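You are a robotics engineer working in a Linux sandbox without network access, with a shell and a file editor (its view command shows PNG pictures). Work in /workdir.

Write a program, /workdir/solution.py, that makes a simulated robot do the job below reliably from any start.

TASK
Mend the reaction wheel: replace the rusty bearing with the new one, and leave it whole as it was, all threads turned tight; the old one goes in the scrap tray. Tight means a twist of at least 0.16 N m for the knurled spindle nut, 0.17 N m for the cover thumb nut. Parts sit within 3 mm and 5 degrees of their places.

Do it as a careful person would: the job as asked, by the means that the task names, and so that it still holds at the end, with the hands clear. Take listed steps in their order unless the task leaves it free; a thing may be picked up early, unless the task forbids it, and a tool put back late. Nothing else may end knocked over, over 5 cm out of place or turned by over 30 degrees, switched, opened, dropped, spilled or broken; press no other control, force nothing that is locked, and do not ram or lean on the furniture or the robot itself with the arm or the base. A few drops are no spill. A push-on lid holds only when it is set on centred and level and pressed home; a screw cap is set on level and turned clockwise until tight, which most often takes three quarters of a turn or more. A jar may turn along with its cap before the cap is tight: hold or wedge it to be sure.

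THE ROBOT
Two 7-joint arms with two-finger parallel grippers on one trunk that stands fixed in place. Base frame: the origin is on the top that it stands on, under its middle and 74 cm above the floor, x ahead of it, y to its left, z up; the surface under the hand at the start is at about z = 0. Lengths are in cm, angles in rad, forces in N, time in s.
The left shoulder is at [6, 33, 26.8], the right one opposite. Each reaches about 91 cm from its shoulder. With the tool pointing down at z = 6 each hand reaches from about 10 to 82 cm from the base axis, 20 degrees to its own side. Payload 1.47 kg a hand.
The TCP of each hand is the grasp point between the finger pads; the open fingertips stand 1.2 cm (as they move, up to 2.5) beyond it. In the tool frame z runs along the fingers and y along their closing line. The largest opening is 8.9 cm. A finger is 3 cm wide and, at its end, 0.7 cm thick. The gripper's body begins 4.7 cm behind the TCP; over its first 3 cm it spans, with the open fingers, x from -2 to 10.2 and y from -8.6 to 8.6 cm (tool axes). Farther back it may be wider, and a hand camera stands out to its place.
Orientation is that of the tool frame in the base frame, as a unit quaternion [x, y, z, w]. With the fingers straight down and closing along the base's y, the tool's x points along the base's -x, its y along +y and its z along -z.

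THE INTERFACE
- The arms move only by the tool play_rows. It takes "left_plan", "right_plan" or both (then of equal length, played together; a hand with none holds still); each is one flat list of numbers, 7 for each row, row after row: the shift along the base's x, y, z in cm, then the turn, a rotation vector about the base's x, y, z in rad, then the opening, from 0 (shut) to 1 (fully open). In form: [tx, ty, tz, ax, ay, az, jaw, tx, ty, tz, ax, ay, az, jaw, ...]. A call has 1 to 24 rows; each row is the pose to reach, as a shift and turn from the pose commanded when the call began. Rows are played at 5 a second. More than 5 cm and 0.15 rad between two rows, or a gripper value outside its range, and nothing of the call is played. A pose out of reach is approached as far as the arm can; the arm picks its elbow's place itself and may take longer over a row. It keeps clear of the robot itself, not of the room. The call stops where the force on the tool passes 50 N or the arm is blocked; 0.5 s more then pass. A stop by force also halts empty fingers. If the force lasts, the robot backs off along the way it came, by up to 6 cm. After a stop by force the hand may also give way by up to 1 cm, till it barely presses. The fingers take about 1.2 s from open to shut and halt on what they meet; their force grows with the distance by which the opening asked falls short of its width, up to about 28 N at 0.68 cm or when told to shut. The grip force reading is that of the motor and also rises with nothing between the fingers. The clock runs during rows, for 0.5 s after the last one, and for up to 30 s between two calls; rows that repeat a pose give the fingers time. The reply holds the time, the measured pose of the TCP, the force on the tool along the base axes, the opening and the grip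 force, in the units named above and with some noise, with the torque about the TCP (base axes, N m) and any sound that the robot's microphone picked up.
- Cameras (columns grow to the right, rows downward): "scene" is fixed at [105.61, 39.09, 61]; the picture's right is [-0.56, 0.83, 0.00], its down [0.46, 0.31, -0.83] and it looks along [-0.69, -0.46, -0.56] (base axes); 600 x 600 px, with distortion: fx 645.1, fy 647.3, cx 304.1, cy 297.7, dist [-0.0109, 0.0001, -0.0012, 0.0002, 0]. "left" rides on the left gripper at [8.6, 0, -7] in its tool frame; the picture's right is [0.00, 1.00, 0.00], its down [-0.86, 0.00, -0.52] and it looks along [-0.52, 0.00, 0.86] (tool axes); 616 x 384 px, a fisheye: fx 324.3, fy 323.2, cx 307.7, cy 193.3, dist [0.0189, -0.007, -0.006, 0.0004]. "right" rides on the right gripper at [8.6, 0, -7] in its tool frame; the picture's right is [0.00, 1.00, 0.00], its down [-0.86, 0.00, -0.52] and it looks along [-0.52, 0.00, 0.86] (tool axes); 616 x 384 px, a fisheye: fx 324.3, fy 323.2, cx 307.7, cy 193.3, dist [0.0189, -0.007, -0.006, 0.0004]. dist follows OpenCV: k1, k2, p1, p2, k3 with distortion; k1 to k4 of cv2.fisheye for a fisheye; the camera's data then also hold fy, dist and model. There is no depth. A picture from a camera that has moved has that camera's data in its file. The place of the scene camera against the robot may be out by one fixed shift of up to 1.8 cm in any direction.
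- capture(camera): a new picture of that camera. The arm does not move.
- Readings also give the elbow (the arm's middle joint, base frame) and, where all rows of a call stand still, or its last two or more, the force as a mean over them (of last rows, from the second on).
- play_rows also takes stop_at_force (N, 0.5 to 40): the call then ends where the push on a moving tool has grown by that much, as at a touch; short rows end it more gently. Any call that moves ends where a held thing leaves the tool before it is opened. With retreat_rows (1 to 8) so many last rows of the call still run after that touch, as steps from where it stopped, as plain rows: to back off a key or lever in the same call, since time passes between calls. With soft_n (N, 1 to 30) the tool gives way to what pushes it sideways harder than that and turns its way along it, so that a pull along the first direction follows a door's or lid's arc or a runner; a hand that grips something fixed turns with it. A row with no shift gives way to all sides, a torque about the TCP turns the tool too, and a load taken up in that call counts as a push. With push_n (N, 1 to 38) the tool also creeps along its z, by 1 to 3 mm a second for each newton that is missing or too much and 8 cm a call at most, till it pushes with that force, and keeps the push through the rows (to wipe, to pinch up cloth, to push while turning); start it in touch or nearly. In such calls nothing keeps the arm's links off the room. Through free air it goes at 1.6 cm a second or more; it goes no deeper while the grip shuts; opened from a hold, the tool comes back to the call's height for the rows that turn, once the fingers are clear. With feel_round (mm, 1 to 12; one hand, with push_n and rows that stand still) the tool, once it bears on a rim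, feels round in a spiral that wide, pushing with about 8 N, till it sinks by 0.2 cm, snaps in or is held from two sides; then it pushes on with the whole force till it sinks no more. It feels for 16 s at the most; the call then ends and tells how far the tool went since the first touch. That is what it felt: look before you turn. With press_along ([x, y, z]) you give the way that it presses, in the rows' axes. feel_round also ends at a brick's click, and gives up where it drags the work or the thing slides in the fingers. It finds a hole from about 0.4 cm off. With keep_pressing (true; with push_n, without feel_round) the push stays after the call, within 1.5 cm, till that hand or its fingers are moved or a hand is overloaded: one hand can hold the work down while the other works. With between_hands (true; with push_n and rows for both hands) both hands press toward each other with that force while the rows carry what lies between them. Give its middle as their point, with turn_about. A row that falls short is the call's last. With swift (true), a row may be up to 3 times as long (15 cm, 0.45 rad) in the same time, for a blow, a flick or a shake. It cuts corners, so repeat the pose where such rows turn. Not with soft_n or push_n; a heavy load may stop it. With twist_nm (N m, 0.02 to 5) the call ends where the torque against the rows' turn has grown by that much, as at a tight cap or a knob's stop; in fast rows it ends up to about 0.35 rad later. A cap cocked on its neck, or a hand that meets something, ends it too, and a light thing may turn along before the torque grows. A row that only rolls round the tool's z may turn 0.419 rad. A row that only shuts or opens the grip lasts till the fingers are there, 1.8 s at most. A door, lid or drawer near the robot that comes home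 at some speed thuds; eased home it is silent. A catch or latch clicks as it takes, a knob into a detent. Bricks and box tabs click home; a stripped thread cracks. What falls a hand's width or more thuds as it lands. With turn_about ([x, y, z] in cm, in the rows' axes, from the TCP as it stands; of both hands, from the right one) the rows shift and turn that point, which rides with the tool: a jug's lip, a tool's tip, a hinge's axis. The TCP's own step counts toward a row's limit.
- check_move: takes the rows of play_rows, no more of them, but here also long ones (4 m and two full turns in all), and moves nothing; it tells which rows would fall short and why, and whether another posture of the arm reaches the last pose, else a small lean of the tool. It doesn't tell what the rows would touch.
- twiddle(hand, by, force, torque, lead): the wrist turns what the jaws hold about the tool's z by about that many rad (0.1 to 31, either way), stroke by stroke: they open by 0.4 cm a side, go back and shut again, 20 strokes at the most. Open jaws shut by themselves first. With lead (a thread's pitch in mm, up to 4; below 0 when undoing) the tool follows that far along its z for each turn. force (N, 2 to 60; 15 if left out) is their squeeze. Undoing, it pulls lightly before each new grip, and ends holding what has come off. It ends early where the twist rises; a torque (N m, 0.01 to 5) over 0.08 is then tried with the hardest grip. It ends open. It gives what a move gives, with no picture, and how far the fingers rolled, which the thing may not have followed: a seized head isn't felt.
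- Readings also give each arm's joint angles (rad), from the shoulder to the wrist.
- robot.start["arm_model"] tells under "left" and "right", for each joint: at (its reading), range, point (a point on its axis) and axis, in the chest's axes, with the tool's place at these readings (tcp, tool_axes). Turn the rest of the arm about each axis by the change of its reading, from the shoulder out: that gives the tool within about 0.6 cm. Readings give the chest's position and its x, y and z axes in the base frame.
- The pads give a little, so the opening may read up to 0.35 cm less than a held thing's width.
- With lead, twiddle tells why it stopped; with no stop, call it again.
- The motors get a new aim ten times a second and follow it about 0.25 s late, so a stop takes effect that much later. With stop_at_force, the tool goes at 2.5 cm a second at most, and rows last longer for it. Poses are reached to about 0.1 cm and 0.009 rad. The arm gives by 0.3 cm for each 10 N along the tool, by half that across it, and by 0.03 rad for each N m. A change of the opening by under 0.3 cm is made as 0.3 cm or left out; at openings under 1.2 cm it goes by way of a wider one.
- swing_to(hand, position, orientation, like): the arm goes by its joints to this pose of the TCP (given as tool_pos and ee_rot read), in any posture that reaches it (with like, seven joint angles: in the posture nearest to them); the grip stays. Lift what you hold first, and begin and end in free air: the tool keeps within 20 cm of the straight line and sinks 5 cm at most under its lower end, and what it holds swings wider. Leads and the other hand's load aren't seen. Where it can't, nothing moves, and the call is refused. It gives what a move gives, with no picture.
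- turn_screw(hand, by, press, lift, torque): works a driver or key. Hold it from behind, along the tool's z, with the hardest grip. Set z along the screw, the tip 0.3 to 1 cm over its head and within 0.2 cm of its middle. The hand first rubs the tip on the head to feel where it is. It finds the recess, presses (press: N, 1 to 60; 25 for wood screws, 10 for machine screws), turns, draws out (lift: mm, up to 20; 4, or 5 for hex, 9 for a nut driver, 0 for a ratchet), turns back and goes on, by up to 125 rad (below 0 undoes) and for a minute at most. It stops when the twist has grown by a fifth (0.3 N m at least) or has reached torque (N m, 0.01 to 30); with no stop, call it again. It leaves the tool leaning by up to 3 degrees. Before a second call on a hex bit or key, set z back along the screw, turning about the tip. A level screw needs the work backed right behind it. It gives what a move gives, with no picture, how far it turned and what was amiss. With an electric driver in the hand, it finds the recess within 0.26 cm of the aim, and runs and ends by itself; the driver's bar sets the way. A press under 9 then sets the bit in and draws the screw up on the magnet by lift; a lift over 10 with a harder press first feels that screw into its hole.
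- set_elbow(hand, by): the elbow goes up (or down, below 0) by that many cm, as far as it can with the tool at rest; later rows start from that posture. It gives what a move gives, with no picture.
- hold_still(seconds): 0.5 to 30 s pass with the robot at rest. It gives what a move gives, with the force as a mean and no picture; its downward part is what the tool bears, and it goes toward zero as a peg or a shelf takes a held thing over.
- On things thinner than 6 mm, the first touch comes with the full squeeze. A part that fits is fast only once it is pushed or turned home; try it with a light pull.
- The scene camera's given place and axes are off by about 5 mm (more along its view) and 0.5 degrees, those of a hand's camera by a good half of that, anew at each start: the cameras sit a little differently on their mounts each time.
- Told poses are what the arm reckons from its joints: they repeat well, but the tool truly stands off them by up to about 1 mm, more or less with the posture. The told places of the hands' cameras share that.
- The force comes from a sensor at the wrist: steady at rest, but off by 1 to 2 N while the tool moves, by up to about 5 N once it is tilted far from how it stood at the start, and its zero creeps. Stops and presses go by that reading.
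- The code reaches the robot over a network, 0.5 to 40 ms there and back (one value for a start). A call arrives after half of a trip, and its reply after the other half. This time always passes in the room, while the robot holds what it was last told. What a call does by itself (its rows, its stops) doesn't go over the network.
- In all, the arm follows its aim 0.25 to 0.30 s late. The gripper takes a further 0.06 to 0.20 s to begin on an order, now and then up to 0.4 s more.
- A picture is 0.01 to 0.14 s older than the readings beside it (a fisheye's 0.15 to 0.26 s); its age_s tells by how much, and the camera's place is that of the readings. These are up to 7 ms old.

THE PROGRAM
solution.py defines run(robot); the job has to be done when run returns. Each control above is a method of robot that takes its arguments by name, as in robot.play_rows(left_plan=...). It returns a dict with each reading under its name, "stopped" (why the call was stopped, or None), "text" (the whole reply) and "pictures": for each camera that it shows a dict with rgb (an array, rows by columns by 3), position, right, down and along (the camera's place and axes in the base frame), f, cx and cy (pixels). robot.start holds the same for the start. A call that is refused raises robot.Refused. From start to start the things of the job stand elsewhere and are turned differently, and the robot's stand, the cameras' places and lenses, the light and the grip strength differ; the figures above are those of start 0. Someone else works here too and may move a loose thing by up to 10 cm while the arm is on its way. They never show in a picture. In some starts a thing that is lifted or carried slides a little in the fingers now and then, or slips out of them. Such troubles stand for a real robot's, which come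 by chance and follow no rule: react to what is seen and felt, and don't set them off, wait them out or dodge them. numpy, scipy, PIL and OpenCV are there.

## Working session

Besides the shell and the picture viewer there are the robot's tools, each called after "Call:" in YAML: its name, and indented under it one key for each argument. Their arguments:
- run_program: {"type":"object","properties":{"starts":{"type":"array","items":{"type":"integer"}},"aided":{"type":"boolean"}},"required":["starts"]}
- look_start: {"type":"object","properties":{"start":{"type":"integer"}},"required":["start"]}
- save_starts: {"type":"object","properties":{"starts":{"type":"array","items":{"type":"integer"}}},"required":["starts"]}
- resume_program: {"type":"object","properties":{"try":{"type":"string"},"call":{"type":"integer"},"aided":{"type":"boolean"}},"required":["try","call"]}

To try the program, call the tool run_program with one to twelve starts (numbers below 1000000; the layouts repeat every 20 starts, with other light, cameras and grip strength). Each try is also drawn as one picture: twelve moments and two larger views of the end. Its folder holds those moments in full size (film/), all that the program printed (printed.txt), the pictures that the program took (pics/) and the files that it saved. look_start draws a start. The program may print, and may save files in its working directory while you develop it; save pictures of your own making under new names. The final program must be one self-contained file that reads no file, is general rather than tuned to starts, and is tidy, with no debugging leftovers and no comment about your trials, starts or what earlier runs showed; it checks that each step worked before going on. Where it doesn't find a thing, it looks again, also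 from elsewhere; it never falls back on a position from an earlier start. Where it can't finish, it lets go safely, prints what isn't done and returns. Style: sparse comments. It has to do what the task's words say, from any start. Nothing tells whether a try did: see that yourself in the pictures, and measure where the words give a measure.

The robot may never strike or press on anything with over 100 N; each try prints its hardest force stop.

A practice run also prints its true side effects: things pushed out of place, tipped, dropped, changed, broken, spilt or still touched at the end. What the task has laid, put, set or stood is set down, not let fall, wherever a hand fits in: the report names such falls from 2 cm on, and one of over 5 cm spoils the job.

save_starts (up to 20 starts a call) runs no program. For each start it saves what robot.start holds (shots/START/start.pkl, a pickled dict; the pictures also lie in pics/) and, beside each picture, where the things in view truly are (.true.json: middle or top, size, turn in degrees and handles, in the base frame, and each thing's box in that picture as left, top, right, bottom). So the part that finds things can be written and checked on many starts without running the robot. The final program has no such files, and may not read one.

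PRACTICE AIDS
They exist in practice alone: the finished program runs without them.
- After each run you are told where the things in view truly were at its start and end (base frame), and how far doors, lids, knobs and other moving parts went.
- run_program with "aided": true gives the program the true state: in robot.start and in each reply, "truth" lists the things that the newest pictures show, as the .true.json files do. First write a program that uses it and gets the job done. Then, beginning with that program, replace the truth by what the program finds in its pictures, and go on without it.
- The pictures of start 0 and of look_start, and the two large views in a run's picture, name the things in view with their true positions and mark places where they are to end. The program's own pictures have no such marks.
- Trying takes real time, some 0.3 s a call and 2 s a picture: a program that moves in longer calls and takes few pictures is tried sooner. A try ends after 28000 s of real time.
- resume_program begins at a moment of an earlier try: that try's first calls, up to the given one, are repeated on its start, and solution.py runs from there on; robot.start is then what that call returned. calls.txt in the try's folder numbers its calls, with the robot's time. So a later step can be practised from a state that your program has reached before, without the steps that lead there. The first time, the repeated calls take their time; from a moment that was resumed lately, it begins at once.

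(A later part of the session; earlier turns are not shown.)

```bash
cd /workdir; cat x_loop.py; cat x_drop.py; cat devwrap.py; cat ed.py; cat off.py; cat vd.py
```

```text
# repeated drops of small parts beside obstacles
import random
def real_run(robot):
    rnd = random.Random(int(robot.start['left_tool_pos'][0] * 1000) + int(robot.start['right_tool_pos'][1] * 77000))
    job = Job(robot); job.survey(); room = job.room; arm = job.main
    def take(p): job.hold_well(p, job.main)
    def drops(part, count):
        try: job.persist(take, part)
        except Trouble as t: print('XX cannot start', t); return
        for k in range(count):
            for _ in range(400):
                solid = rnd.choice([o for o in room.obstacles([part]) if getattr(o, 'top', 0) in (TRAY[2], 1.0) or o is room.leaflet])
                p = at(room.wheel + np.array([rnd.uniform(-35, 35), rnd.uniform(-35, 35), 0]), 0)
                if not (1.0 < solid.distance(p) < 3.5 and job.on_bench(p) and not room.in_tray(p) and gap(p, arm.shoulder) < 66): continue
                pose = arm.load.pose_for(at(p, rnd.uniform(4, 7)), arm.azimuth(p) + rnd.uniform(-1.8, 1.8), rnd.choice((0, 0.3, -0.3, 0.5)))
                if not arm.in_range(pose) or room.clearances(arm, [pose], 5.5)[0] < 0.8: continue
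                try: job.travel(pose); break
                except OutOfReach: continue
                except Slipped: break
            arm.load = None; arm.set_opening(part.width + 2)
            log('   DROP', part.name, 'off row 0 at', f2(arm.place), 'from wheel %.1f' % gap(arm.place, room.wheel))
            part.place, part.axes, part.seated = at(arm.place, 0), np.eye(3), False; job.lost.add(part); job.something_fell = True
            n0 = robot.n
            try: job.back_off(); job.persist(take, part); print('XX ok', part.name, robot.n - n0)
            except Trouble as t:
                print('XX FAILED', part.name, robot.n - n0)
                job.withdraw(); return
        job.persist(job.put_aside, part)
    try:
        drops(job.thumb_nuts[0], 3); drops(job.thumb_nuts[1], 2); drops(job.new, 2)
        job.persist(job.put_aside, job.cover); drops(job.spindle_nut, 3)
    except Trouble as t: print('XX stop', t)
    job.withdraw()
# drop tests: let go of carried parts at random moments
import random
RND = random.Random(); DROPPED = {}; DROP_P = [0.6]
_real_travel = Job.travel
def _travel(self, goal, without=()):
    arm = self.arm
    step = traceback.extract_stack()
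    key = (id(arm.load.part), 'on' if any(f.name == 'put_on' for f in step) else 'off') if arm.load else None
    if key and key not in DROPPED and gap(arm.pose.place, goal.place) > 6:
        DROPPED[key] = 1
        if RND.random() < DROP_P[0]:
            arm.tend_elbow(goal)
            rows = self.room.route(arm, goal, without)
            if rows:
                k = RND.randrange(0, min(len(rows), 20)); part = arm.load.part
                rows = (rows + rows[-1:] * 3)[:k + 3]; load, arm.load = arm.load, None
                arm.play(rows, [0] * k + [part.width + 2.5] * 3)
                log('   DROP', part.name, key[1], 'row', k, 'at', f2(rows[k].place), 'from wheel %.1f' % gap(rows[k].place, self.room.wheel))
                arm.load = load
                arm.play([arm.pose] * 2, [0, 0])
    return _real_travel(self, goal, without)
Job.travel = _travel
_rr = real_run
def real_run(robot):
    RND.seed(int(robot.start['left_tool_pos'][0] * 1000) + int(robot.start['right_tool_pos'][1] * 77000))
    _rr(robot)
# ---------------- development harness ----------------
import sys, time, pickle, traceback, os
np.set_printoptions(precision=2, suppress=True, linewidth=200)
LOG = open('log.txt', 'w', buffering=1)
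def log(*a): print(*a, file=LOG)
def f2(v, n=2): return '[' + ' '.join('%.*f' % (n, x) for x in v) + ']'
JOB = [None]; SHOTS = []; TRUTH = [None]
TNAME = {'thumb nut': 'thumb nut', 'spindle nut': 'spindle nut', 'cover': 'wheel cover', 'flywheel': 'flywheel', 'new bearing': 'new bearing', 'rusty bearing': 'rusty'}
def true_of(part, near):
    c = [t for t in TRUTH[0] or [] if TNAME[part.name] in t['name'] and 'centre' in t]
    if not c: return None
    t = min(c, key=lambda t: norm(np.array(t['centre']) - near))
    return np.array(t['centre']) - part.height / 2 * UP, t['yaw'], t['tilt']
def versus(part, place):
    t = true_of(part, place)
    return 'truth -' if t is None else 'err %s yaw %s tilt %s%s' % (f2(place - t[0]), t[1], t[2], ' BAD' if norm(place - t[0]) > 0.35 else '')
class Proxy:
    def __init__(s, robot):
        s._r, s.start, s.Refused, s.n, s.t0, s.seen = robot, robot.start, robot.Refused, 0, time.time(), set()
    def __getattr__(s, name):
        def call(**kw):
            s.n += 1
            who = '<'.join(f.name for f in traceback.extract_stack()[-2::-1] if not f.name.startswith('_') and f.name not in ('play', 'go', 'hold', 'rest', 'look', 'run', 'real_run', '_run_code', '_run_module', '_run_module_code', 'run_path', 'main', 'play_together', 'persist', '<module>', 'inner', '<genexpr>', '<listcomp>'))[:30]
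            try: o = getattr(s._r, name)(**kw)
            except s.Refused as e:
                log(s.n, name, who, 'REFUSED', str(e)[:300]); raise
            if name == 'check_move':
                if 'fall short' in o['text']: log(s.n, 'check', who, o['text'][:260].replace('\n', ' '))
                return o
            hands = [h for h in ('left', 'right') if h + '_plan' in kw or h == kw.get('hand') or name == 'hold_still' and h == JOB[0].arm.name]
            opts = {k: v for k, v in kw.items() if not k.endswith('_plan') and k not in ('camera', 'hand', 'seconds')}
            for h in hands:
                R = Rotation.from_quat(o[h + '_ee_rot']).as_matrix()
                log(s.n, '%.0f' % o['time_s'], h[0], who, len(kw.get(h + '_plan', ())) // 7 or name[:4], ' '.join('%s=%s' % (k[:5], v) for k, v in opts.items()), f2(o[h + '_tool_pos']), 'h%.2f' % bearing_of(R[:, 0]),
                    'l%.3f' % math.acos(min(1, -R[2, 2])), 'F' + f2(o.get(h + '_mean force', o[h + '_wrist_force']), 1), 'T' + f2(o[h + '_wrist_torque']), 'w%.2f' % o[h + '_grip_width'],
                    'j%.2f' % o[h + '_joint angles'][6], 'e%d' % o[h + '_elbow'][2], 'STOP ' + o['stopped'][:60] if o['stopped'] else '', 'REACH' if 'out of reach' in o['text'] else '',
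                    {k: str(v)[:160] for k, v in o.items() if not k.startswith(('left', 'right', 'chest', 'stop')) and k not in ('time_s', 'truth', 'pictures', 'text')} or '')
            kind = (name, tuple(sorted(opts)), (o['stopped'] or '')[:25])
            if kind not in s.seen and name != 'capture':
                s.seen.add(kind); open('texts.txt', 'a').write('== %d %s\n%s\n' % (s.n, kind, o['text']))
            if name == 'capture':
                TRUTH[0] = o.get('truth'); h = kw['camera']; job = JOB[0]
                if h != 'scene':
                    arm = job.arms[h == 'right']; place, axes = arm.place, arm.axes
                    SHOTS.append(dict(n=s.n, k=len(SHOTS), who=who, hand=h, place=place, axes=axes, width=arm.width, mount=arm.mount.copy(), truth=TRUTH[0],
                                      load=arm.load and (arm.load.part.name, arm.load.offset.copy(), arm.load.axes.copy()),
                                      parts=[(p.name, None if p.place is None else p.place.copy(), p.axes.copy(), p.seated) for p in job.room.parts],
                                      eye=np.array(o['pictures'][h]['position'])))
                    pickle.dump(SHOTS, open('shots.pkl', 'wb'))
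                    if arm.load and TRUTH[0]: log('   held', arm.load.part.name, 'offset', f2(arm.load.offset), versus(arm.load.part, place + axes @ arm.load.offset))
            return o
        return call
def spy(cls, name, after=None, before=None):
    real = getattr(cls, name)
    def inner(self, *a, **k):
        if before: before(self, *a, **k)
        out = real(self, *a, **k)
        if after: after(self, out, *a, **k)
        return out
    setattr(cls, name, inner)
spy(Job, '__init__', lambda s, out, *a: JOB.__setitem__(0, s))
spy(Job, 'sight', lambda s, fit, part, shots, near, span, *a, **k: log('   sight', part.name, 'shot', len(SHOTS) - 1, 'span', span, *(('at', f2(fit.place), 'yaw %.1f sup %.2f n %d' % (math.degrees(fit.yaw), fit.support, fit.count), versus(part, fit.place)) if fit else ('NONE', versus(part, np.array(near, float))))))
spy(Job, 'sight_fallen', lambda s, fit, part, shots, near, span: log('   fallen', part.name, 'shot', len(SHOTS) - 1, 'n', len(shots), 'span', span, *(('at', f2(part.centre), 'tilt %.0f sup %.2f' % (math.degrees(part.tilt), fit.support), versus(part, part.centre - part.height / 2 * UP)) if fit else ('NONE', versus(part, np.array(near, float))))))
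spy(Job, 'check_laid', lambda s, out, part: log('   laid', part.name, 'LOST' * (part in s.lost), 'tilt %.0f' % math.degrees(part.tilt), versus(part, part.centre - part.height / 2 * UP)))
spy(Job, 'check_load', lambda s, ok: log('   check_load', ok, 'shot', len(SHOTS) - 1, f2(s.arm.load.offset), 'lean %.3f' % s.arm.load.lean, versus(s.arm.load.part, s.arm.place + s.arm.axes @ s.arm.load.offset)))
spy(Job, 'check_seat', lambda s, out, part: log('   seat ok', part.name, versus(part, part.seat)))
spy(Job, 'calibrate', lambda s, out, *a: log('   calibrated', s.arm.name, f2(s.arm.mount, 3), 'wheel', f2(s.room.wheel), '%.1f' % math.degrees(s.room.wheel_yaw), versus(s.cover, s.cover.seat)))
spy(Job, 'survey', lambda s, out: log('   survey tray', s.room.tray, 'new', s.new.place, 'leaflet', s.room.leaflet and (s.room.leaflet.foot, s.room.leaflet.back), 'merits', [round(s.merit(a), 2) for a in s.arms]))
def _save(s, step, part):
    log('=== STEP', step.__name__, part.name, 'call', s.robot.n, 'real %.0f cpu %.0f' % (time.time() - s.robot.t0, time.process_time()))
    r = s.robot; s.robot = None
    for a in s.arms: a.robot = None
    try: pickle.dump(_plain(s), open('state_%d.pkl' % r.n, 'wb'))
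    except Exception as e: log('no pickle', repr(e))
    s.robot = r
    for a in s.arms: a.robot = r
import io
class _P(pickle.Pickler):
    def persistent_id(self, o): return o.__name__ if isinstance(o, type) and globals().get(o.__name__) is o and o.__module__ == __name__ else None
    def reducer_override(self, o):
        if type(o).__module__ == __name__ and not isinstance(o, type) and not callable(o): return (object.__new__, (type(o),), o.__dict__)
        return NotImplemented
class _U(pickle.Unpickler):
    def persistent_load(self, name): return globals()[name]
def _plain(o):
    b = io.BytesIO(); _P(b).dump(o); return b.getvalue()
def load_state(path): return _U(io.BytesIO(pickle.load(open(path, 'rb')))).load()
spy(Job, 'persist', None, _save)
_print = print
def print(*a, **k):
    _print(*a, **k)
    if 'file' not in k: _print('!!!', *a, file=LOG)
real_run = run
def run(robot):
    p = Proxy(robot)
    try: real_run(p)
    except Exception:
        log(traceback.format_exc()); _print(traceback.format_exc()[-300:])
    log('END calls', p.n, 'real %.0f cpu %.0f' % (time.time() - p.t0, time.process_time()))
import re
def sub(f, a, b, n=1):
    p = '/workdir/src/' + f; s = open(p).read()
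    assert s.count(a) >= 1 and (n == 0 or s.count(a) == n), (f, s.count(a), a[:60])
    open(p, 'w').write(s.replace(a, b))
def redef(f, name, text, cls=None):
    """replace a def (method or function) by name"""
    p = '/workdir/src/' + f; s = open(p).read()
    start = s.index('class ' + cls) if cls else 0
    m = re.compile(r'^( *)(?:@\w+\n *)?def %s\(' % name, re.M).search(s, start); assert m, name
    ind = m.group(1)
    e = re.compile(r'\n\n+(?= {0,%d}\S)' % len(ind)).search(s, m.end())
    end = e.start() if e else len(s.rstrip('\n'))
    text = text.strip('\n')
    s = s[:m.start()] + text + s[end:] if text else s[:m.start()] + (s[e.end():] if e else '')
    open(p, 'w').write(s)
# offline: load a saved job state
import os, sys
os.makedirs('/tmp/off', exist_ok=True); os.chdir('/tmp/off')
__name__ = 'solution'
exec(compile(open('/workdir/solution.py').read(), 'solution.py', 'exec'))
import glob
def state(run, call=None):
    f = sorted(glob.glob(f'/workdir/runs/{run}/state_*.pkl'), key=lambda f: int(f.split('_')[-1][:-4]))
    return load_state(f[-1] if call is None else f'/workdir/runs/{run}/state_{call}.pkl')
# offline helpers for vision work
import glob, json, os, sys, time, pickle
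for _f in sorted(glob.glob('/workdir/src/[a-d]_*.py')): exec(compile(open(_f).read(),_f,'exec'))
from PIL import Image, ImageDraw
np.set_printoptions(precision=3,suppress=True,linewidth=170)
_o=pickle.load(open('/workdir/shots/0/start.pkl','rb')); _p=_o['pictures']['left']
_Rt=Rotation.from_quat(_o['left_ee_rot']).as_matrix()
CAM_AX=np.array([[0,1,0],[-0.8572,0,-0.515],[-0.515,0,0.8572]]); CAM_P=np.round((np.array(_p['position'])-_o['left_tool_pos'])@_Rt,2)
def shot(path,mount=None,width=8.88):
    d=json.load(open(path.replace('.png','.json'))); d['rgb']=np.array(Image.open(path).convert('RGB'))
    A=np.array([d['right'],d['down'],d['along']]); Rt=A.T@CAM_AX
    s=Shot(d,np.array(d['position'])-Rt@CAM_P,Rt,width,np.zeros(6) if mount is None else mount); s.path=path
    return s
def draw(s,things=(),mask=False,scale=2,crop=None,text=''):
    im=s.rgb.copy()
    if mask:
        X,Y=np.meshgrid(np.arange(-60,60,0.25),np.arange(-60,60,0.25)); P=np.stack([X+s.eye[0],Y+s.eye[1],0*X+s.eye[2]-30],-1)
        uv=s.project(P); ok=s.shows(P,uv); ins=(uv[...,0]>4)&(uv[...,0]<610)&(uv[...,1]>4)&(uv[...,1]<379)
        q=uv[ins&~ok].round().astype(int); im[q[:,1],q[:,0],1]=160
    im=Image.fromarray(im).resize((616*scale,384*scale),Image.BICUBIC); D=ImageDraw.Draw(im); allp=[]
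    for shape,place,axes in things:
        loc,w=shape.edges((s.eye-place)@axes); P=place+loc@axes.T; uv=s.project(P); ok=s.shows(P,uv)
        for u,v in (uv[ok]+0.5)*scale: D.ellipse([u-1,v-1,u+0.5,v+0.5],fill=(0,255,0)); allp.append((u,v))
    if crop and allp:
        c=(np.min(allp,0)+np.max(allp,0))/2; im=im.crop((int(c[0]-crop/2),int(c[1]-crop/2),int(c[0]+crop/2),int(c[1]+crop/2)))
    ImageDraw.Draw(im).text((3,3),text or '/'.join(s.path.split('/')[-3::2]),fill=(255,255,0))
    return im
def sheet(ims,cols=3,out='/workdir/v/a.png'):
    w=max(i.width for i in ims);h=max(i.height for i in ims); W=Image.new('RGB',(w*cols,h*((len(ims)+cols-1)//cols)))
    for k,i in enumerate(ims): W.paste(i,((k%cols)*w,(k//cols)*h))
    W.save(out)
def surveys():
    for d in sorted(glob.glob('/workdir/runs/01[45]_start*'),key=lambda d:int(d.split('start')[-1])):
        T=json.load(open(d+'/truth.json')); T.setdefault('scrap tray',[dict(centre=[*T['scrap'][0]['top'][:2],1.3],yaw=T['scrap'][0]['yaw'])] if 'scrap' in T else [dict(centre=[76,-8.7,1.3],yaw=0)]); T.setdefault('leaflet',[dict(centre=[-19.1,-4,13.3],yaw=90)]); M={'left':np.zeros(6),'right':np.zeros(6)}
        F=[f for f in sorted(glob.glob(d+'/pics/*t.png'))]
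        S=[shot(f,M[f.split('_')[-1][:-4]]) for f in F]
        yield int(d.split('start')[-1]),T,S[:10],S[10:]
import resource; resource.setrlimit(resource.RLIMIT_AS,(3<<30,3<<30))
class Lazy:
    def __init__(s,d):
        s.M=M=pickle.load(open(f'/workdir/runs/{d}/shots.pkl','rb')); s.files=[]
        files=sorted(glob.glob(f'/workdir/runs/{d}/pics/*t.png'),key=lambda f:int(f.split('/')[-1].split('_')[0])); files=[f for f in files if not f.split('/')[-1].startswith('000_')]
        eyes=np.array([json.load(open(f.replace('.png','.json')))['position'] for f in files]); free=np.ones(len(files),bool)
        for m in M:
            k=np.flatnonzero(free&(np.abs(eyes-m['eye']).max(1)<1e-6)) if len(files) else []
            s.files.append(files[k[0]] if len(k) else None); free[k[:1]]=False
    def __len__(s): return len(s.M)
    def __getitem__(s,i):
        if isinstance(i,slice): return [s[j] for j in range(*i.indices(len(s)))]
        f,m=s.files[i],s.M[i]
        if f is None: return None
        p=json.load(open(f.replace('.png','.json'))); p['rgb']=np.array(Image.open(f).convert('RGB'))
        mount=next((q['mount'] for q in s.M[::-1] if q['hand']==m['hand']))
        o=Shot(p,m['place'],m['axes'],m['width'],mount); o.path=f; o.meta=m; return o
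load_run=Lazy
KIND={c.name:c for c in (ThumbNut,SpindleNut,Cover,Flywheel,NewBearing,OldBearing)}
TNAME = {'thumb nut': 'thumb nut', 'spindle nut': 'spindle nut', 'cover': 'wheel cover', 'flywheel': 'flywheel', 'new bearing': 'new bearing', 'rusty bearing': 'rusty'}
def true_parts(s):
    for t in s.meta['truth'] or []:
        for k,n in TNAME.items():
            if n in t['name'] and 'centre' in t: yield KIND[k],np.array([*t['centre'][:2],t['foot_top_z'][0]]),about_z(math.radians(t['yaw'])),t
```

```bash
cd /workdir; diff src_bak3/g_job.py src/g_job.py | head -330
```

```text
46c46,48
<         if abs(self.arm.pose.lean) > 0.25:
---
>         """Lets the hand hang straight, with the wrist bent the usual way."""
>         arm = self.arm
>         if abs(arm.pose.lean) > 0.25:
48c50,52
<                 self.travel(Pose(self.arm.pose.place, self.arm.pose.heading))
---
>                 self.travel(Pose(arm.pose.place, arm.pose.heading))
>         if arm.bend < 0:
>             arm.reset_posture()
62c66
<             group = [(cost + 0.4 * abs(arm.roll_for(pose)), pose) for cost, _, pose in group
---
>             group = [(cost + arm.strain(pose), pose) for cost, _, pose in group
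90,92c94
<                 except Slipped:
<                     raise
<                 except Trouble:
---
>                 except OutOfReach:
93a96,97
>                 except Bumped:
>                     return shots
214a219,221
>     def on_bench(self, point):
>         return gap(point, self.room.wheel) < 36 or self.table_room[self.table.away(point) < 5].any()
> 
219,220c226,227
<         return lambda point: (gap(point, part.seat) < 0.5
<                               or all(solid.distance(point) > (-0.7 if part.large else 0.2) for solid in solids))
---
>         return lambda point: gap(point, part.seat) < 0.5 or self.on_bench(point) and all(
>             solid.distance(point) > (-0.7 if part.large else 0.2) for solid in solids)
254c261
<         for arm, point, z, span in stations:
---
>         for arm, point, z, span in [station for station in stations if self.on_bench(station[1])]:
301c308,313
<     def best_grip(self, part, arms):
---
>     def grip_pose(self, part, arms, grips, width, opening):
>         options = [(cost + 12 * (arm is not self.main) + 5 * sum(map(pose.resembles, self.failed_grips)), arm, pose)
>                    for arm in arms for cost, pose in grips(part, arm.azimuth(part.centre)) if pose.lowest_tip(width) > 0]
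>         return self.best_pose(options, opening, [part, "wheel"] if part.seated else [part], 0.05)
> 
>     def plan_grip(self, part, arms):
303d314
<         without = [part, "wheel"] if part.seated else [part]
305,306d315
<             options = [(cost + 12 * (arm is not self.main) + 5 * sum(map(pose.resembles, self.failed_grips)), arm, pose)
<                        for arm in arms for cost, pose in grips(part, arm.azimuth(part.centre)) if pose.lowest_tip(width) > 0]
308,309c317,340
<                 return self.best_pose(options, width + play, without, 0.05), width, width + play
<         raise OutOfReach(f"the {part.name} lies so that the hand cannot take it")
---
>                 return self.grip_pose(part, arms, grips, width, width + play), width, width + play
>         if len(arms) > 1 and not (part.large or part.seated):
>             self.drag_clear(part)
>         raise OutOfReach(f"the {part.name} lay so that the hand could not take it")
> 
>     def drag_clear(self, part):
>         """Pinches a small part anyhow and slides it a little way, to where there is more room or better reach."""
>         width = math.hypot(part.width, part.height)
>         pose = self.grip_pose(part, self.arms, rough_grips, part.width, width + 0.6)
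>         arm = self.arm
> 
>         def merit(shift):
>             rooms = self.room.clearances(arm, [pose.moved(k * shift) for k in (0.2, 0.5, 1)], width, [part])
>             return np.minimum(rooms, 3).sum() + 10 * min(*rooms, 0) - max(abs(gap(pose.place + shift, arm.shoulder) - 43), 15)
> 
>         shift = max((5 * ray(angle) for angle in np.arange(24) * PI / 12), key=merit)
>         self.travel(pose.raised(HOVER))
>         self.open_hand(width + 0.6)
>         self.come_down(pose, part, width)
>         self.lost.add(part)
>         arm.play([arm.pose] * 2, [0, 0])
>         arm.play(arm.pose.toward(arm.pose.moved(shift), 0.5), stop_at_force=10)
>         part.place = part.place + shift
>         self.let_go(1.0)
313c344
<             pose, width, opening = self.best_grip(part, arms)
---
>             pose, width, opening = self.plan_grip(part, arms)
383c414
<         arm.go(Pose(arm.pose.place + shift, arm.pose.heading, arm.pose.lean))
---
>         arm.go(arm.pose.moved(shift))
407c438
<     def free_spots(self, part, arms, best_radius):
---
>     def free_spots(self, part, arms):
417c448
<             score -= 0.5 * np.maximum(np.abs(radius - best_radius[0]) - best_radius[1], 0) + 50 * (np.abs(radius - 44) > 24)
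---
>             score -= 0.5 * np.maximum(np.abs(radius - 43) - 15, 0) + 50 * (np.abs(radius - 44) > 24)
433,437c464,466
<         for rank, spot in enumerate(self.free_spots(part, arms or {arm, self.main}, (50, 6) if lean > 0.6 else (43, 15))):
<             for roll in np.arange(-1.8, 1.9, 0.3):
<                 pose = load.pose_for(at(spot, z), arm.azimuth(spot) + roll, lean)
<                 top_inward = -(pose.axes @ load.axes[:, 2]) @ ray(arm.azimuth(spot))
<                 options.append((0.7 * rank + 3 * top_inward, arm, pose))
---
>         for rank, spot in enumerate(self.free_spots(part, arms or {arm, self.main})):
>             options += [(0.7 * rank, arm, load.pose_for(at(spot, z), arm.azimuth(spot) + roll, lean))
>                         for roll in np.arange(-1.8, 1.9, 0.3)]
673c702
<         for attempt in range(4):
---
>         for attempt in range(2):
687a717
>         self.put_aside(nut)
789a820,821
>         with contextlib.suppress(OutOfReach):
>             arm.play([arm.pose])
```

```bash
cd /workdir; for s in 300 301 303; do echo "=== $s"; grep -nE "DROP|XX|!!!|fallen|laid|STEP" runs/039_start$s/log.txt | cut -c1-170 | head -60; done
```

```text
=== 300
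38:=== STEP take thumb nut call 54 real 134 cpu 11
64:   DROP thumb nut off row 0 at [52.51 12.61 9.29] from wheel 9.3
68:=== STEP take thumb nut call 88 real 300 cpu 12
77:   fallen thumb nut shot 18 n 3 span 16 at [43.25 17.05 1.00] tilt 180 sup 0.50 err [0.15 0.05 0.00] yaw -32.0 tilt 180
84:   fallen thumb nut shot 21 n 3 span 2.36 at [43.28 17.02 1.00] tilt 180 sup 0.47 err [0.18 0.02 0.00] yaw -32.0 tilt 180
97:131 204 l travel<straighten<check_laid<p 9  [55.84 19.04 9.87] h-1.79 l0.003 F[-0.0 0.2 -0.2] T[-0.02 0.02 -0.01] w3.96 j-1.34 e52   
104:   fallen thumb nut shot 24 n 3 span 2.36 at [55.36 17.64 1.20] tilt 90 sup 0.47 err [0.16 0.14 0.00] yaw 168.0 tilt 90
105:   laid thumb nut  tilt 90 err [0.16 0.14 0.00] yaw 168.0 tilt 90
124:   fallen thumb nut shot 27 n 3 span 2.36 at [54.80 18.66 1.20] tilt 90 sup 0.46 err [0.20 0.06 0.00] yaw 73.0 tilt 90
125:   laid thumb nut  tilt 90 err [0.20 0.06 0.00] yaw 73.0 tilt 90
144:   fallen thumb nut shot 30 n 3 span 2.36 at [54.74 18.61 1.20] tilt 90 sup 0.47 err [0.14 0.11 0.00] yaw 74.0 tilt 90
145:   laid thumb nut  tilt 90 err [0.14 0.11 0.00] yaw 74.0 tilt 90
164:   fallen thumb nut shot 33 n 3 span 2.36 at [54.72 18.61 1.20] tilt 90 sup 0.47 err [0.22 0.11 0.00] yaw 74.0 tilt 90
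165:   laid thumb nut  tilt 90 err [0.22 0.11 0.00] yaw 74.0 tilt 90
184:   fallen thumb nut shot 36 n 3 span 2.36 at [54.69 18.63 1.20] tilt 90 sup 0.46 err [0.19 0.13 0.00] yaw 74.0 tilt 90
185:   laid thumb nut  tilt 90 err [0.19 0.13 0.00] yaw 74.0 tilt 90
204:   fallen thumb nut shot 39 n 3 span 2.36 at [54.75 18.63 1.20] tilt 90 sup 0.48 err [0.15 0.13 0.00] yaw 73.0 tilt 90
205:   laid thumb nut  tilt 90 err [0.15 0.13 0.00] yaw 73.0 tilt 90
224:   fallen thumb nut shot 42 n 3 span 2.36 at [54.70 18.64 1.20] tilt 90 sup 0.49 err [0.20 0.14 0.00] yaw 74.0 tilt 90
225:   laid thumb nut  tilt 90 err [0.20 0.14 0.00] yaw 74.0 tilt 90
226:!!! the thumb nut cannot be taken upright
247:   fallen thumb nut shot 45 n 3 span 2.36 at [54.67 18.57 1.20] tilt 90 sup 0.49 err [0.17 0.07 0.00] yaw 74.0 tilt 90
248:   laid thumb nut  tilt 90 err [0.17 0.07 0.00] yaw 74.0 tilt 90
267:   fallen thumb nut shot 48 n 3 span 2.36 at [54.70 18.59 1.20] tilt 90 sup 0.49 err [0.20 0.09 0.00] yaw 73.0 tilt 90
268:   laid thumb nut  tilt 90 err [0.20 0.09 0.00] yaw 73.0 tilt 90
287:   fallen thumb nut shot 51 n 3 span 2.36 at [54.73 18.58 1.20] tilt 90 sup 0.47 err [0.13 0.08 0.00] yaw 74.0 tilt 90
288:   laid thumb nut  tilt 90 err [0.13 0.08 0.00] yaw 74.0 tilt 90
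307:   fallen thumb nut shot 54 n 3 span 2.36 at [54.67 18.53 1.20] tilt 90 sup 0.50 err [0.17 0.13 0.00] yaw 73.0 tilt 90
308:   laid thumb nut  tilt 90 err [0.17 0.13 0.00] yaw 73.0 tilt 90
327:   fallen thumb nut shot 57 n 3 span 2.36 at [54.73 18.58 1.20] tilt 90 sup 0.50 err [0.23 0.08 0.00] yaw 74.0 tilt 90
328:   laid thumb nut  tilt 90 err [0.23 0.08 0.00] yaw 74.0 tilt 90
347:   fallen thumb nut shot 60 n 3 span 2.36 at [54.73 18.57 1.20] tilt 90 sup 0.47 err [0.23 0.07 0.00] yaw 74.0 tilt 90
348:   laid thumb nut  tilt 90 err [0.23 0.07 0.00] yaw 74.0 tilt 90
367:   fallen thumb nut shot 63 n 3 span 2.36 at [54.74 18.59 1.20] tilt 90 sup 0.47 err [0.14 0.09 0.00] yaw 73.0 tilt 90
368:   laid thumb nut  tilt 90 err [0.14 0.09 0.00] yaw 73.0 tilt 90
369:!!! the thumb nut cannot be taken upright
390:   fallen thumb nut shot 66 n 3 span 2.36 at [54.70 18.58 1.20] tilt 90 sup 0.50 err [0.20 0.08 0.00] yaw 73.0 tilt 90
391:   laid thumb nut  tilt 90 err [0.20 0.08 0.00] yaw 73.0 tilt 90
410:   fallen thumb nut shot 69 n 3 span 2.36 at [54.71 18.64 1.20] tilt 90 sup 0.46 err [0.21 0.14 0.00] yaw 73.0 tilt 90
411:   laid thumb nut  tilt 90 err [0.21 0.14 0.00] yaw 73.0 tilt 90
431:   fallen thumb nut shot 72 n 3 span 2.36 at [54.73 18.56 1.20] tilt 90 sup 0.49 err [0.23 0.06 0.00] yaw 73.0 tilt 90
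432:   laid thumb nut  tilt 90 err [0.23 0.06 0.00] yaw 73.0 tilt 90
451:   fallen thumb nut shot 75 n 3 span 2.36 at [54.73 18.64 1.20] tilt 90 sup 0.47 err [0.23 0.14 0.00] yaw 74.0 tilt 90
452:   laid thumb nut  tilt 90 err [0.23 0.14 0.00] yaw 74.0 tilt 90
473:   fallen thumb nut shot 78 n 3 span 2.36 at [54.72 18.62 1.20] tilt 90 sup 0.49 err [0.22 0.12 0.00] yaw 74.0 tilt 90
474:   laid thumb nut  tilt 90 err [0.22 0.12 0.00] yaw 74.0 tilt 90
493:   fallen thumb nut shot 81 n 3 span 2.36 at [54.71 18.62 1.20] tilt 90 sup 0.50 err [0.21 0.12 0.00] yaw 74.0 tilt 90
494:   laid thumb nut  tilt 90 err [0.21 0.12 0.00] yaw 74.0 tilt 90
513:   fallen thumb nut shot 84 n 3 span 2.36 at [54.72 18.59 1.20] tilt 90 sup 0.49 err [0.22 0.09 0.00] yaw 74.0 tilt 90
514:   laid thumb nut  tilt 90 err [0.22 0.09 0.00] yaw 74.0 tilt 90
515:!!! the thumb nut cannot be taken upright
540:   fallen thumb nut shot 87 n 3 span 2.36 at [54.71 18.67 1.20] tilt 90 sup 0.49 err [0.21 0.07 0.00] yaw 73.0 tilt 90
541:   laid thumb nut  tilt 90 err [0.21 0.07 0.00] yaw 73.0 tilt 90
560:   fallen thumb nut shot 90 n 3 span 2.36 at [54.75 18.68 1.20] tilt 90 sup 0.49 err [0.15 0.08 0.00] yaw 73.0 tilt 90
561:   laid thumb nut  tilt 90 err [0.15 0.08 0.00] yaw 73.0 tilt 90
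580:   fallen thumb nut shot 93 n 3 span 2.36 at [54.70 18.69 1.20] tilt 90 sup 0.50 err [0.20 0.09 0.00] yaw 73.0 tilt 90
581:   laid thumb nut  tilt 90 err [0.20 0.09 0.00] yaw 73.0 tilt 90
601:   fallen thumb nut shot 96 n 3 span 2.36 at [54.74 18.60 1.20] tilt 90 sup 0.48 err [0.24 0.10 0.00] yaw 73.0 tilt 90
602:   laid thumb nut  tilt 90 err [0.24 0.10 0.00] yaw 73.0 tilt 90
621:   fallen thumb nut shot 99 n 3 span 2.36 at [54.72 18.63 1.20] tilt 90 sup 0.48 err [0.22 0.13 0.00] yaw 73.0 tilt 90
=== 301
39:=== STEP take thumb nut call 55 real 97 cpu 11
76:   DROP thumb nut off row 0 at [32.64 15.02 8.13] from wheel 6.3
80:=== STEP take thumb nut call 100 real 287 cpu 12
89:   fallen thumb nut shot 18 n 3 span 16 NONE err [-1.76 -10.48 -5.60] yaw -135.0 tilt 0 BAD
98:   fallen thumb nut shot 21 n 3 span 28 at [15.06 11.35 1.20] tilt 90 sup 0.48 err [-0.04 -0.05 0.00] yaw 164.0 tilt 90
105:   fallen thumb nut shot 24 n 3 span 2.36 at [15.09 11.34 1.20] tilt 90 sup 0.51 err [-0.01 -0.06 0.00] yaw 164.0 tilt 90
119:156 236 l travel<straighten<check_laid<p 9  [42.61 31.87 9.87] h-1.57 l0.004 F[0.1 0.4 -0.1] T[-0.05 0.04 0.01] w3.95 j-1.39 e56   
120:157 236 l pause<check_laid<put_aside<hol hold  [42.61 31.88 9.87] h-1.57 l0.004 F[0.2 0.3 -0.1] T[-0.07 0.05 0.01] w3.95 j-1.39 e56   
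122:   laid thumb nut  tilt 0 err [0.04 -0.05 -0.00] yaw 164.0 tilt 0
137:!!! XX ok thumb nut 78
140:   DROP thumb nut off row 0 at [17.09 5.37 7.62] from wheel 19.7
144:=== STEP take thumb nut call 181 real 462 cpu 25
153:   fallen thumb nut shot 29 n 3 span 16 at [17.94 3.47 1.00] tilt 0 sup 0.77 err [-0.06 -0.03 0.00] yaw -161.0 tilt 0
160:   fallen thumb nut shot 32 n 3 span 2.36 at [17.98 3.48 1.00] tilt 0 sup 0.67 err [-0.02 -0.02 0.00] yaw -161.0 tilt 0
171:!!! XX ok thumb nut 41
175:   DROP thumb nut off row 0 at [54.73 33.63 8.05] from wheel 28.3
178:=== STEP take thumb nut call 224 real 522 cpu 31
186:   fallen thumb nut shot 36 n 3 span 16 at [54.42 33.71 2.37] tilt 0 sup 0.63 err [0.02 0.01 -0.03] yaw -5.0 tilt 0
193:   fallen thumb nut shot 39 n 3 span 2.36 at [54.42 33.70 2.39] tilt 0 sup 0.62 err [0.02 0.00 -0.01] yaw -5.0 tilt 0
202:!!! XX ok thumb nut 37
203:=== STEP put_aside thumb nut call 259 real 570 cpu 36
213:270 374 l pause<check_laid<put_aside<dro hold  [42.53 30.63 9.91] h-0.06 l0.003 F[0.4 0.2 -0.4] T[-0.03 0.06 0.02] w3.95 j0.11 e56   
215:   laid thumb nut  tilt 0 err [-0.00 -0.04 0.00] yaw -9.0 tilt 0
216:=== STEP take thumb nut call 271 real 588 cpu 36
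245:   DROP thumb nut off row 0 at [20.35 8.25 8.14] from wheel 15.4
249:=== STEP take thumb nut call 308 real 699 cpu 37
257:   fallen thumb nut shot 44 n 3 span 16 at [20.65 8.87 1.20] tilt 90 sup 0.48 err [0.05 -0.03 0.00] yaw 164.0 tilt 90
264:   fallen thumb nut shot 47 n 3 span 2.36 at [20.64 8.88 1.20] tilt 90 sup 0.52 err [0.04 -0.02 0.00] yaw 164.0 tilt 90
284:   fallen thumb nut shot 50 n 3 span 2.36 at [36.03 36.46 1.20] tilt 90 sup 0.50 err [0.03 -0.04 0.00] yaw -83.0 tilt 90
285:   laid thumb nut  tilt 90 err [0.03 -0.04 0.00] yaw -83.0 tilt 90
304:   fallen thumb nut shot 53 n 3 span 2.36 at [36.14 36.40 1.20] tilt 90 sup 0.48 err [0.04 -0.10 0.00] yaw -83.0 tilt 90
305:   laid thumb nut  tilt 90 err [0.04 -0.10 0.00] yaw -83.0 tilt 90
324:   fallen thumb nut shot 56 n 3 span 2.36 at [36.19 36.40 1.20] tilt 90 sup 0.51 err [0.09 0.00 0.00] yaw -83.0 tilt 90
325:   laid thumb nut  tilt 90 err [0.09 0.00 0.00] yaw -83.0 tilt 90
344:   fallen thumb nut shot 59 n 3 span 2.36 at [36.11 36.37 1.20] tilt 90 sup 0.51 err [0.01 -0.03 0.00] yaw -83.0 tilt 90
345:   laid thumb nut  tilt 90 err [0.01 -0.03 0.00] yaw -83.0 tilt 90
364:   fallen thumb nut shot 62 n 3 span 2.36 at [36.16 36.36 1.20] tilt 90 sup 0.50 err [0.06 -0.04 0.00] yaw -83.0 tilt 90
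365:   laid thumb nut  tilt 90 err [0.06 -0.04 0.00] yaw -83.0 tilt 90
384:   fallen thumb nut shot 65 n 3 span 2.36 at [36.15 36.39 1.20] tilt 90 sup 0.51 err [0.05 -0.01 0.00] yaw -84.0 tilt 90
385:   laid thumb nut  tilt 90 err [0.05 -0.01 0.00] yaw -84.0 tilt 90
404:   fallen thumb nut shot 68 n 3 span 2.36 at [36.12 36.49 1.20] tilt 90 sup 0.52 err [0.02 -0.01 0.00] yaw -83.0 tilt 90
405:   laid thumb nut  tilt 90 err [0.02 -0.01 0.00] yaw -83.0 tilt 90
406:!!! the thumb nut cannot be taken upright
427:   fallen thumb nut shot 71 n 3 span 2.36 at [36.12 36.47 1.20] tilt 90 sup 0.50 err [0.02 -0.03 0.00] yaw -83.0 tilt 90
428:   laid thumb nut  tilt 90 err [0.02 -0.03 0.00] yaw -83.0 tilt 90
447:   fallen thumb nut shot 74 n 3 span 2.36 at [36.08 36.44 1.20] tilt 90 sup 0.52 err [0.08 -0.06 0.00] yaw -83.0 tilt 90
448:   laid thumb nut  tilt 90 err [0.08 -0.06 0.00] yaw -83.0 tilt 90
467:   fallen thumb nut shot 77 n 3 span 2.36 at [36.15 36.47 1.20] tilt 90 sup 0.49 err [0.05 -0.03 0.00] yaw -83.0 tilt 90
468:   laid thumb nut  tilt 90 err [0.05 -0.03 0.00] yaw -83.0 tilt 90
488:   fallen thumb nut shot 80 n 3 span 2.36 at [36.07 36.35 1.20] tilt 90 sup 0.52 err [0.07 -0.05 0.00] yaw -83.0 tilt 90
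489:   laid thumb nut  tilt 90 err [0.07 -0.05 0.00] yaw -83.0 tilt 90
508:   fallen thumb nut shot 83 n 3 span 2.36 at [36.09 36.41 1.20] tilt 90 sup 0.49 err [0.09 -0.09 0.00] yaw -83.0 tilt 90
509:   laid thumb nut  tilt 90 err [0.09 -0.09 0.00] yaw -83.0 tilt 90
528:   fallen thumb nut shot 86 n 3 span 2.36 at [36.11 36.45 1.20] tilt 90 sup 0.50 err [0.11 -0.05 0.00] yaw -83.0 tilt 90
529:   laid thumb nut  tilt 90 err [0.11 -0.05 0.00] yaw -83.0 tilt 90
548:   fallen thumb nut shot 89 n 3 span 2.36 at [36.10 36.41 1.20] tilt 90 sup 0.50 err [0.10 0.01 0.00] yaw -83.0 tilt 90
549:   laid thumb nut  tilt 90 err [0.10 0.01 0.00] yaw -83.0 tilt 90
550:!!! the thumb nut cannot be taken upright
571:   fallen thumb nut shot 92 n 3 span 2.36 at [36.15 36.39 1.20] tilt 90 sup 0.50 err [0.05 -0.01 0.00] yaw -83.0 tilt 90
572:   laid thumb nut  tilt 90 err [0.05 -0.01 0.00] yaw -83.0 tilt 90
=== 303
40:=== STEP take thumb nut call 56 real 132 cpu 11
67:   DROP thumb nut off row 0 at [37.46 9.01 8.72] from wheel 16.1
71:=== STEP take thumb nut call 91 real 298 cpu 12
79:   fallen thumb nut shot 18 n 3 span 16 at [39.17 4.92 0.28] tilt 0 sup 0.62 err [0.07 -0.08 -0.72] yaw 114.0 tilt 180 BAD
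86:   fallen thumb nut shot 21 n 3 span 2.36 at [39.21 4.88 1.00] tilt 180 sup 0.56 err [0.11 -0.12 0.00] yaw 114.0 tilt 180
99:134 212 r travel<straighten<check_laid<p 9  [26.54 -7.62 9.71] h2.42 l0.004 F[0.3 -0.3 0.2] T[0.04 0.05 -0.02] w3.96 j-1.82 e55   
106:   fallen thumb nut shot 24 n 3 span 2.36 at [25.51 -6.69 1.20] tilt 90 sup 0.55 err [0.11 0.01 0.00] yaw 47.0 tilt 90
107:   laid thumb nut  tilt 90 err [0.11 0.01 0.00] yaw 47.0 tilt 90
121:165 252 r travel<straighten<check_laid<p 9  [26.92 -7.91 9.71] h2.42 l0.004 F[0.2 -0.1 0.5] T[0.00 0.03 -0.01] w3.96 j-1.82 e55   
122:166 254 r pause<check_laid<put_aside<hol hold  [26.92 -7.91 9.71] h2.42 l0.002 F[0.1 -0.1 0.6] T[0.01 0.02 -0.01] w3.96 j-1.82 e55   
124:   laid thumb nut  tilt 0 err [0.15 -0.04 -0.00] yaw -26.0 tilt 0
134:!!! XX ok thumb nut 91
137:   DROP thumb nut off row 0 at [13.60 3.25 7.61] from wheel 10.6
141:=== STEP take thumb nut call 185 real 448 cpu 22
150:   fallen thumb nut shot 29 n 3 span 16 at [11.96 0.81 1.20] tilt 90 sup 0.45 err [0.16 0.01 0.00] yaw -38.0 tilt 90
158:   fallen thumb nut shot 32 n 3 span 2.36 at [11.99 0.81 1.20] tilt 90 sup 0.44 err [0.19 0.01 0.00] yaw -38.0 tilt 90
167:!!! the fingers met something at the thumb nut
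178:   fallen thumb nut shot 35 n 3 span 16 NONE err [0.79 0.81 1.00] yaw -38.0 tilt 90 BAD
187:   fallen thumb nut shot 38 n 3 span 28 at [20.96 16.49 7.77] tilt 43 sup 0.37 err [-0.34 -0.81 1.17] yaw -90.0 tilt 0 BAD
194:   fallen thumb nut shot 41 n 3 span 2.36 NONE err [-0.34 -0.81 2.17] yaw -90.0 tilt 0 BAD
204:   fallen thumb nut shot 44 n 3 span 45 at [11.25 0.94 1.15] tilt 23 sup 0.37 err [-0.55 0.14 -0.05] yaw -38.0 tilt 90 BAD
211:   fallen thumb nut shot 47 n 3 span 2.36 NONE err [-0.55 0.14 0.95] yaw -38.0 tilt 90 BAD
221:   fallen thumb nut shot 50 n 3 span 38 at [12.48 1.22 1.70] tilt 52 sup 0.40 err [0.68 0.42 0.50] yaw -38.0 tilt 90 BAD
228:   fallen thumb nut shot 53 n 3 span 2.36 NONE err [0.68 0.42 1.50] yaw -38.0 tilt 90 BAD
237:   fallen thumb nut shot 56 n 3 span 38 at [21.44 17.60 7.56] tilt 52 sup 0.64 err [0.14 0.30 0.96] yaw -90.0 tilt 0 BAD
244:   fallen thumb nut shot 59 n 3 span 2.36 NONE err [0.14 0.30 1.96] yaw -90.0 tilt 0 BAD
256:   fallen thumb nut shot 62 n 3 span 38 NONE err [28.86 -10.09 -0.20] yaw -38.0 tilt 90 BAD
264:   fallen thumb nut shot 65 n 3 span 38 NONE err [35.99 -37.99 -0.20] yaw -38.0 tilt 90 BAD
266:!!! the thumb nut was not found
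275:   fallen thumb nut shot 68 n 3 span 16 at [11.91 0.80 1.20] tilt 90 sup 0.49 err [0.11 0.00 0.00] yaw -38.0 tilt 90
282:   fallen thumb nut shot 71 n 3 span 2.36 at [11.92 0.83 1.20] tilt 90 sup 0.40 err [0.12 0.03 0.00] yaw -38.0 tilt 90
291:!!! the thumb nut lay so that the hand could not take it
302:   fallen thumb nut shot 74 n 3 span 16 at [14.47 -3.54 1.20] tilt 90 sup 0.53 err [0.07 -0.04 0.00] yaw -39.0 tilt 90
309:   fallen thumb nut shot 77 n 3 span 2.36 at [14.48 -3.48 1.20] tilt 90 sup 0.46 err [0.08 0.02 0.00] yaw -39.0 tilt 90
328:   fallen thumb nut shot 80 n 3 span 2.36 at [21.44 -8.42 1.20] tilt 90 sup 0.45 err [0.14 -0.02 0.00] yaw -32.0 tilt 90
329:   laid thumb nut  tilt 90 err [0.14 -0.02 0.00] yaw -32.0 tilt 90
348:   fallen thumb nut shot 83 n 3 span 2.36 at [21.46 -8.46 1.20] tilt 90 sup 0.51 err [0.16 0.04 0.00] yaw -32.0 tilt 90
349:   laid thumb nut  tilt 90 err [0.16 0.04 0.00] yaw -32.0 tilt 90
369:   fallen thumb nut shot 86 n 3 span 2.36 at [21.49 -8.40 1.20] tilt 90 sup 0.49 err [0.09 0.00 0.00] yaw -33.0 tilt 90
370:   laid thumb nut  tilt 90 err [0.09 0.00 0.00] yaw -33.0 tilt 90
389:   fallen thumb nut shot 89 n 3 span 2.36 at [21.50 -8.38 1.20] tilt 90 sup 0.49 err [0.10 0.02 0.00] yaw -32.0 tilt 90
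390:   laid thumb nut  tilt 90 err [0.10 0.02 0.00] yaw -32.0 tilt 90
409:   fallen thumb nut shot 92 n 3 span 2.36 at [21.53 -8.46 1.20] tilt 90 sup 0.49 err [0.13 -0.06 0.00] yaw -32.0 tilt 90
410:   laid thumb nut  tilt 90 err [0.13 -0.06 0.00] yaw -32.0 tilt 90
432:   fallen thumb nut shot 95 n 3 span 2.36 at [21.46 -8.45 1.20] tilt 90 sup 0.44 err [0.06 0.05 0.00] yaw -33.0 tilt 90
433:   laid thumb nut  tilt 90 err [0.06 0.05 0.00] yaw -33.0 tilt 90
452:   fallen thumb nut shot 98 n 3 span 2.36 at [21.49 -8.52 1.20] tilt 90 sup 0.46 err [0.19 -0.02 0.00] yaw -32.0 tilt 90
453:   laid thumb nut  tilt 90 err [0.19 -0.02 0.00] yaw -32.0 tilt 90
454:!!! the thumb nut cannot be taken upright
478:   fallen thumb nut shot 101 n 3 span 2.36 at [21.45 -8.51 1.20] tilt 90 sup 0.50 err [0.15 -0.01 0.00] yaw -32.0 tilt 90
479:   laid thumb nut  tilt 90 err [0.15 -0.01 0.00] yaw -32.0 tilt 90
498:   fallen thumb nut shot 104 n 3 span 2.36 at [21.53 -8.41 1.20] tilt 90 sup 0.45 err [0.13 -0.01 0.00] yaw -32.0 tilt 90
499:   laid thumb nut  tilt 90 err [0.13 -0.01 0.00] yaw -32.0 tilt 90
522:   fallen thumb nut shot 107 n 3 span 2.36 at [21.45 -8.43 1.20] tilt 90 sup 0.50 err [0.05 -0.03 0.00] yaw -32.0 tilt 90
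523:   laid thumb nut  tilt 90 err [0.05 -0.03 0.00] yaw -32.0 tilt 90
543:   fallen thumb nut shot 110 n 3 span 2.36 at [21.49 -8.40 1.20] tilt 90 sup 0.49 err [0.09 -0.00 0.00] yaw -32.0 tilt 90
544:   laid thumb nut  tilt 90 err [0.09 -0.00 0.00] yaw -32.0 tilt 90
563:   fallen thumb nut shot 113 n 3 span 2.36 at [21.49 -8.43 1.20] tilt 90 sup 0.51 err [0.09 -0.03 0.00] yaw -32.0 tilt 90
564:   laid thumb nut  tilt 90 err [0.09 -0.03 0.00] yaw -32.0 tilt 90
584:   fallen thumb nut shot 116 n 3 span 2.36 at [21.50 -8.47 1.20] tilt 90 sup 0.50 err [0.10 0.03 0.00] yaw -31.0 tilt 90
```

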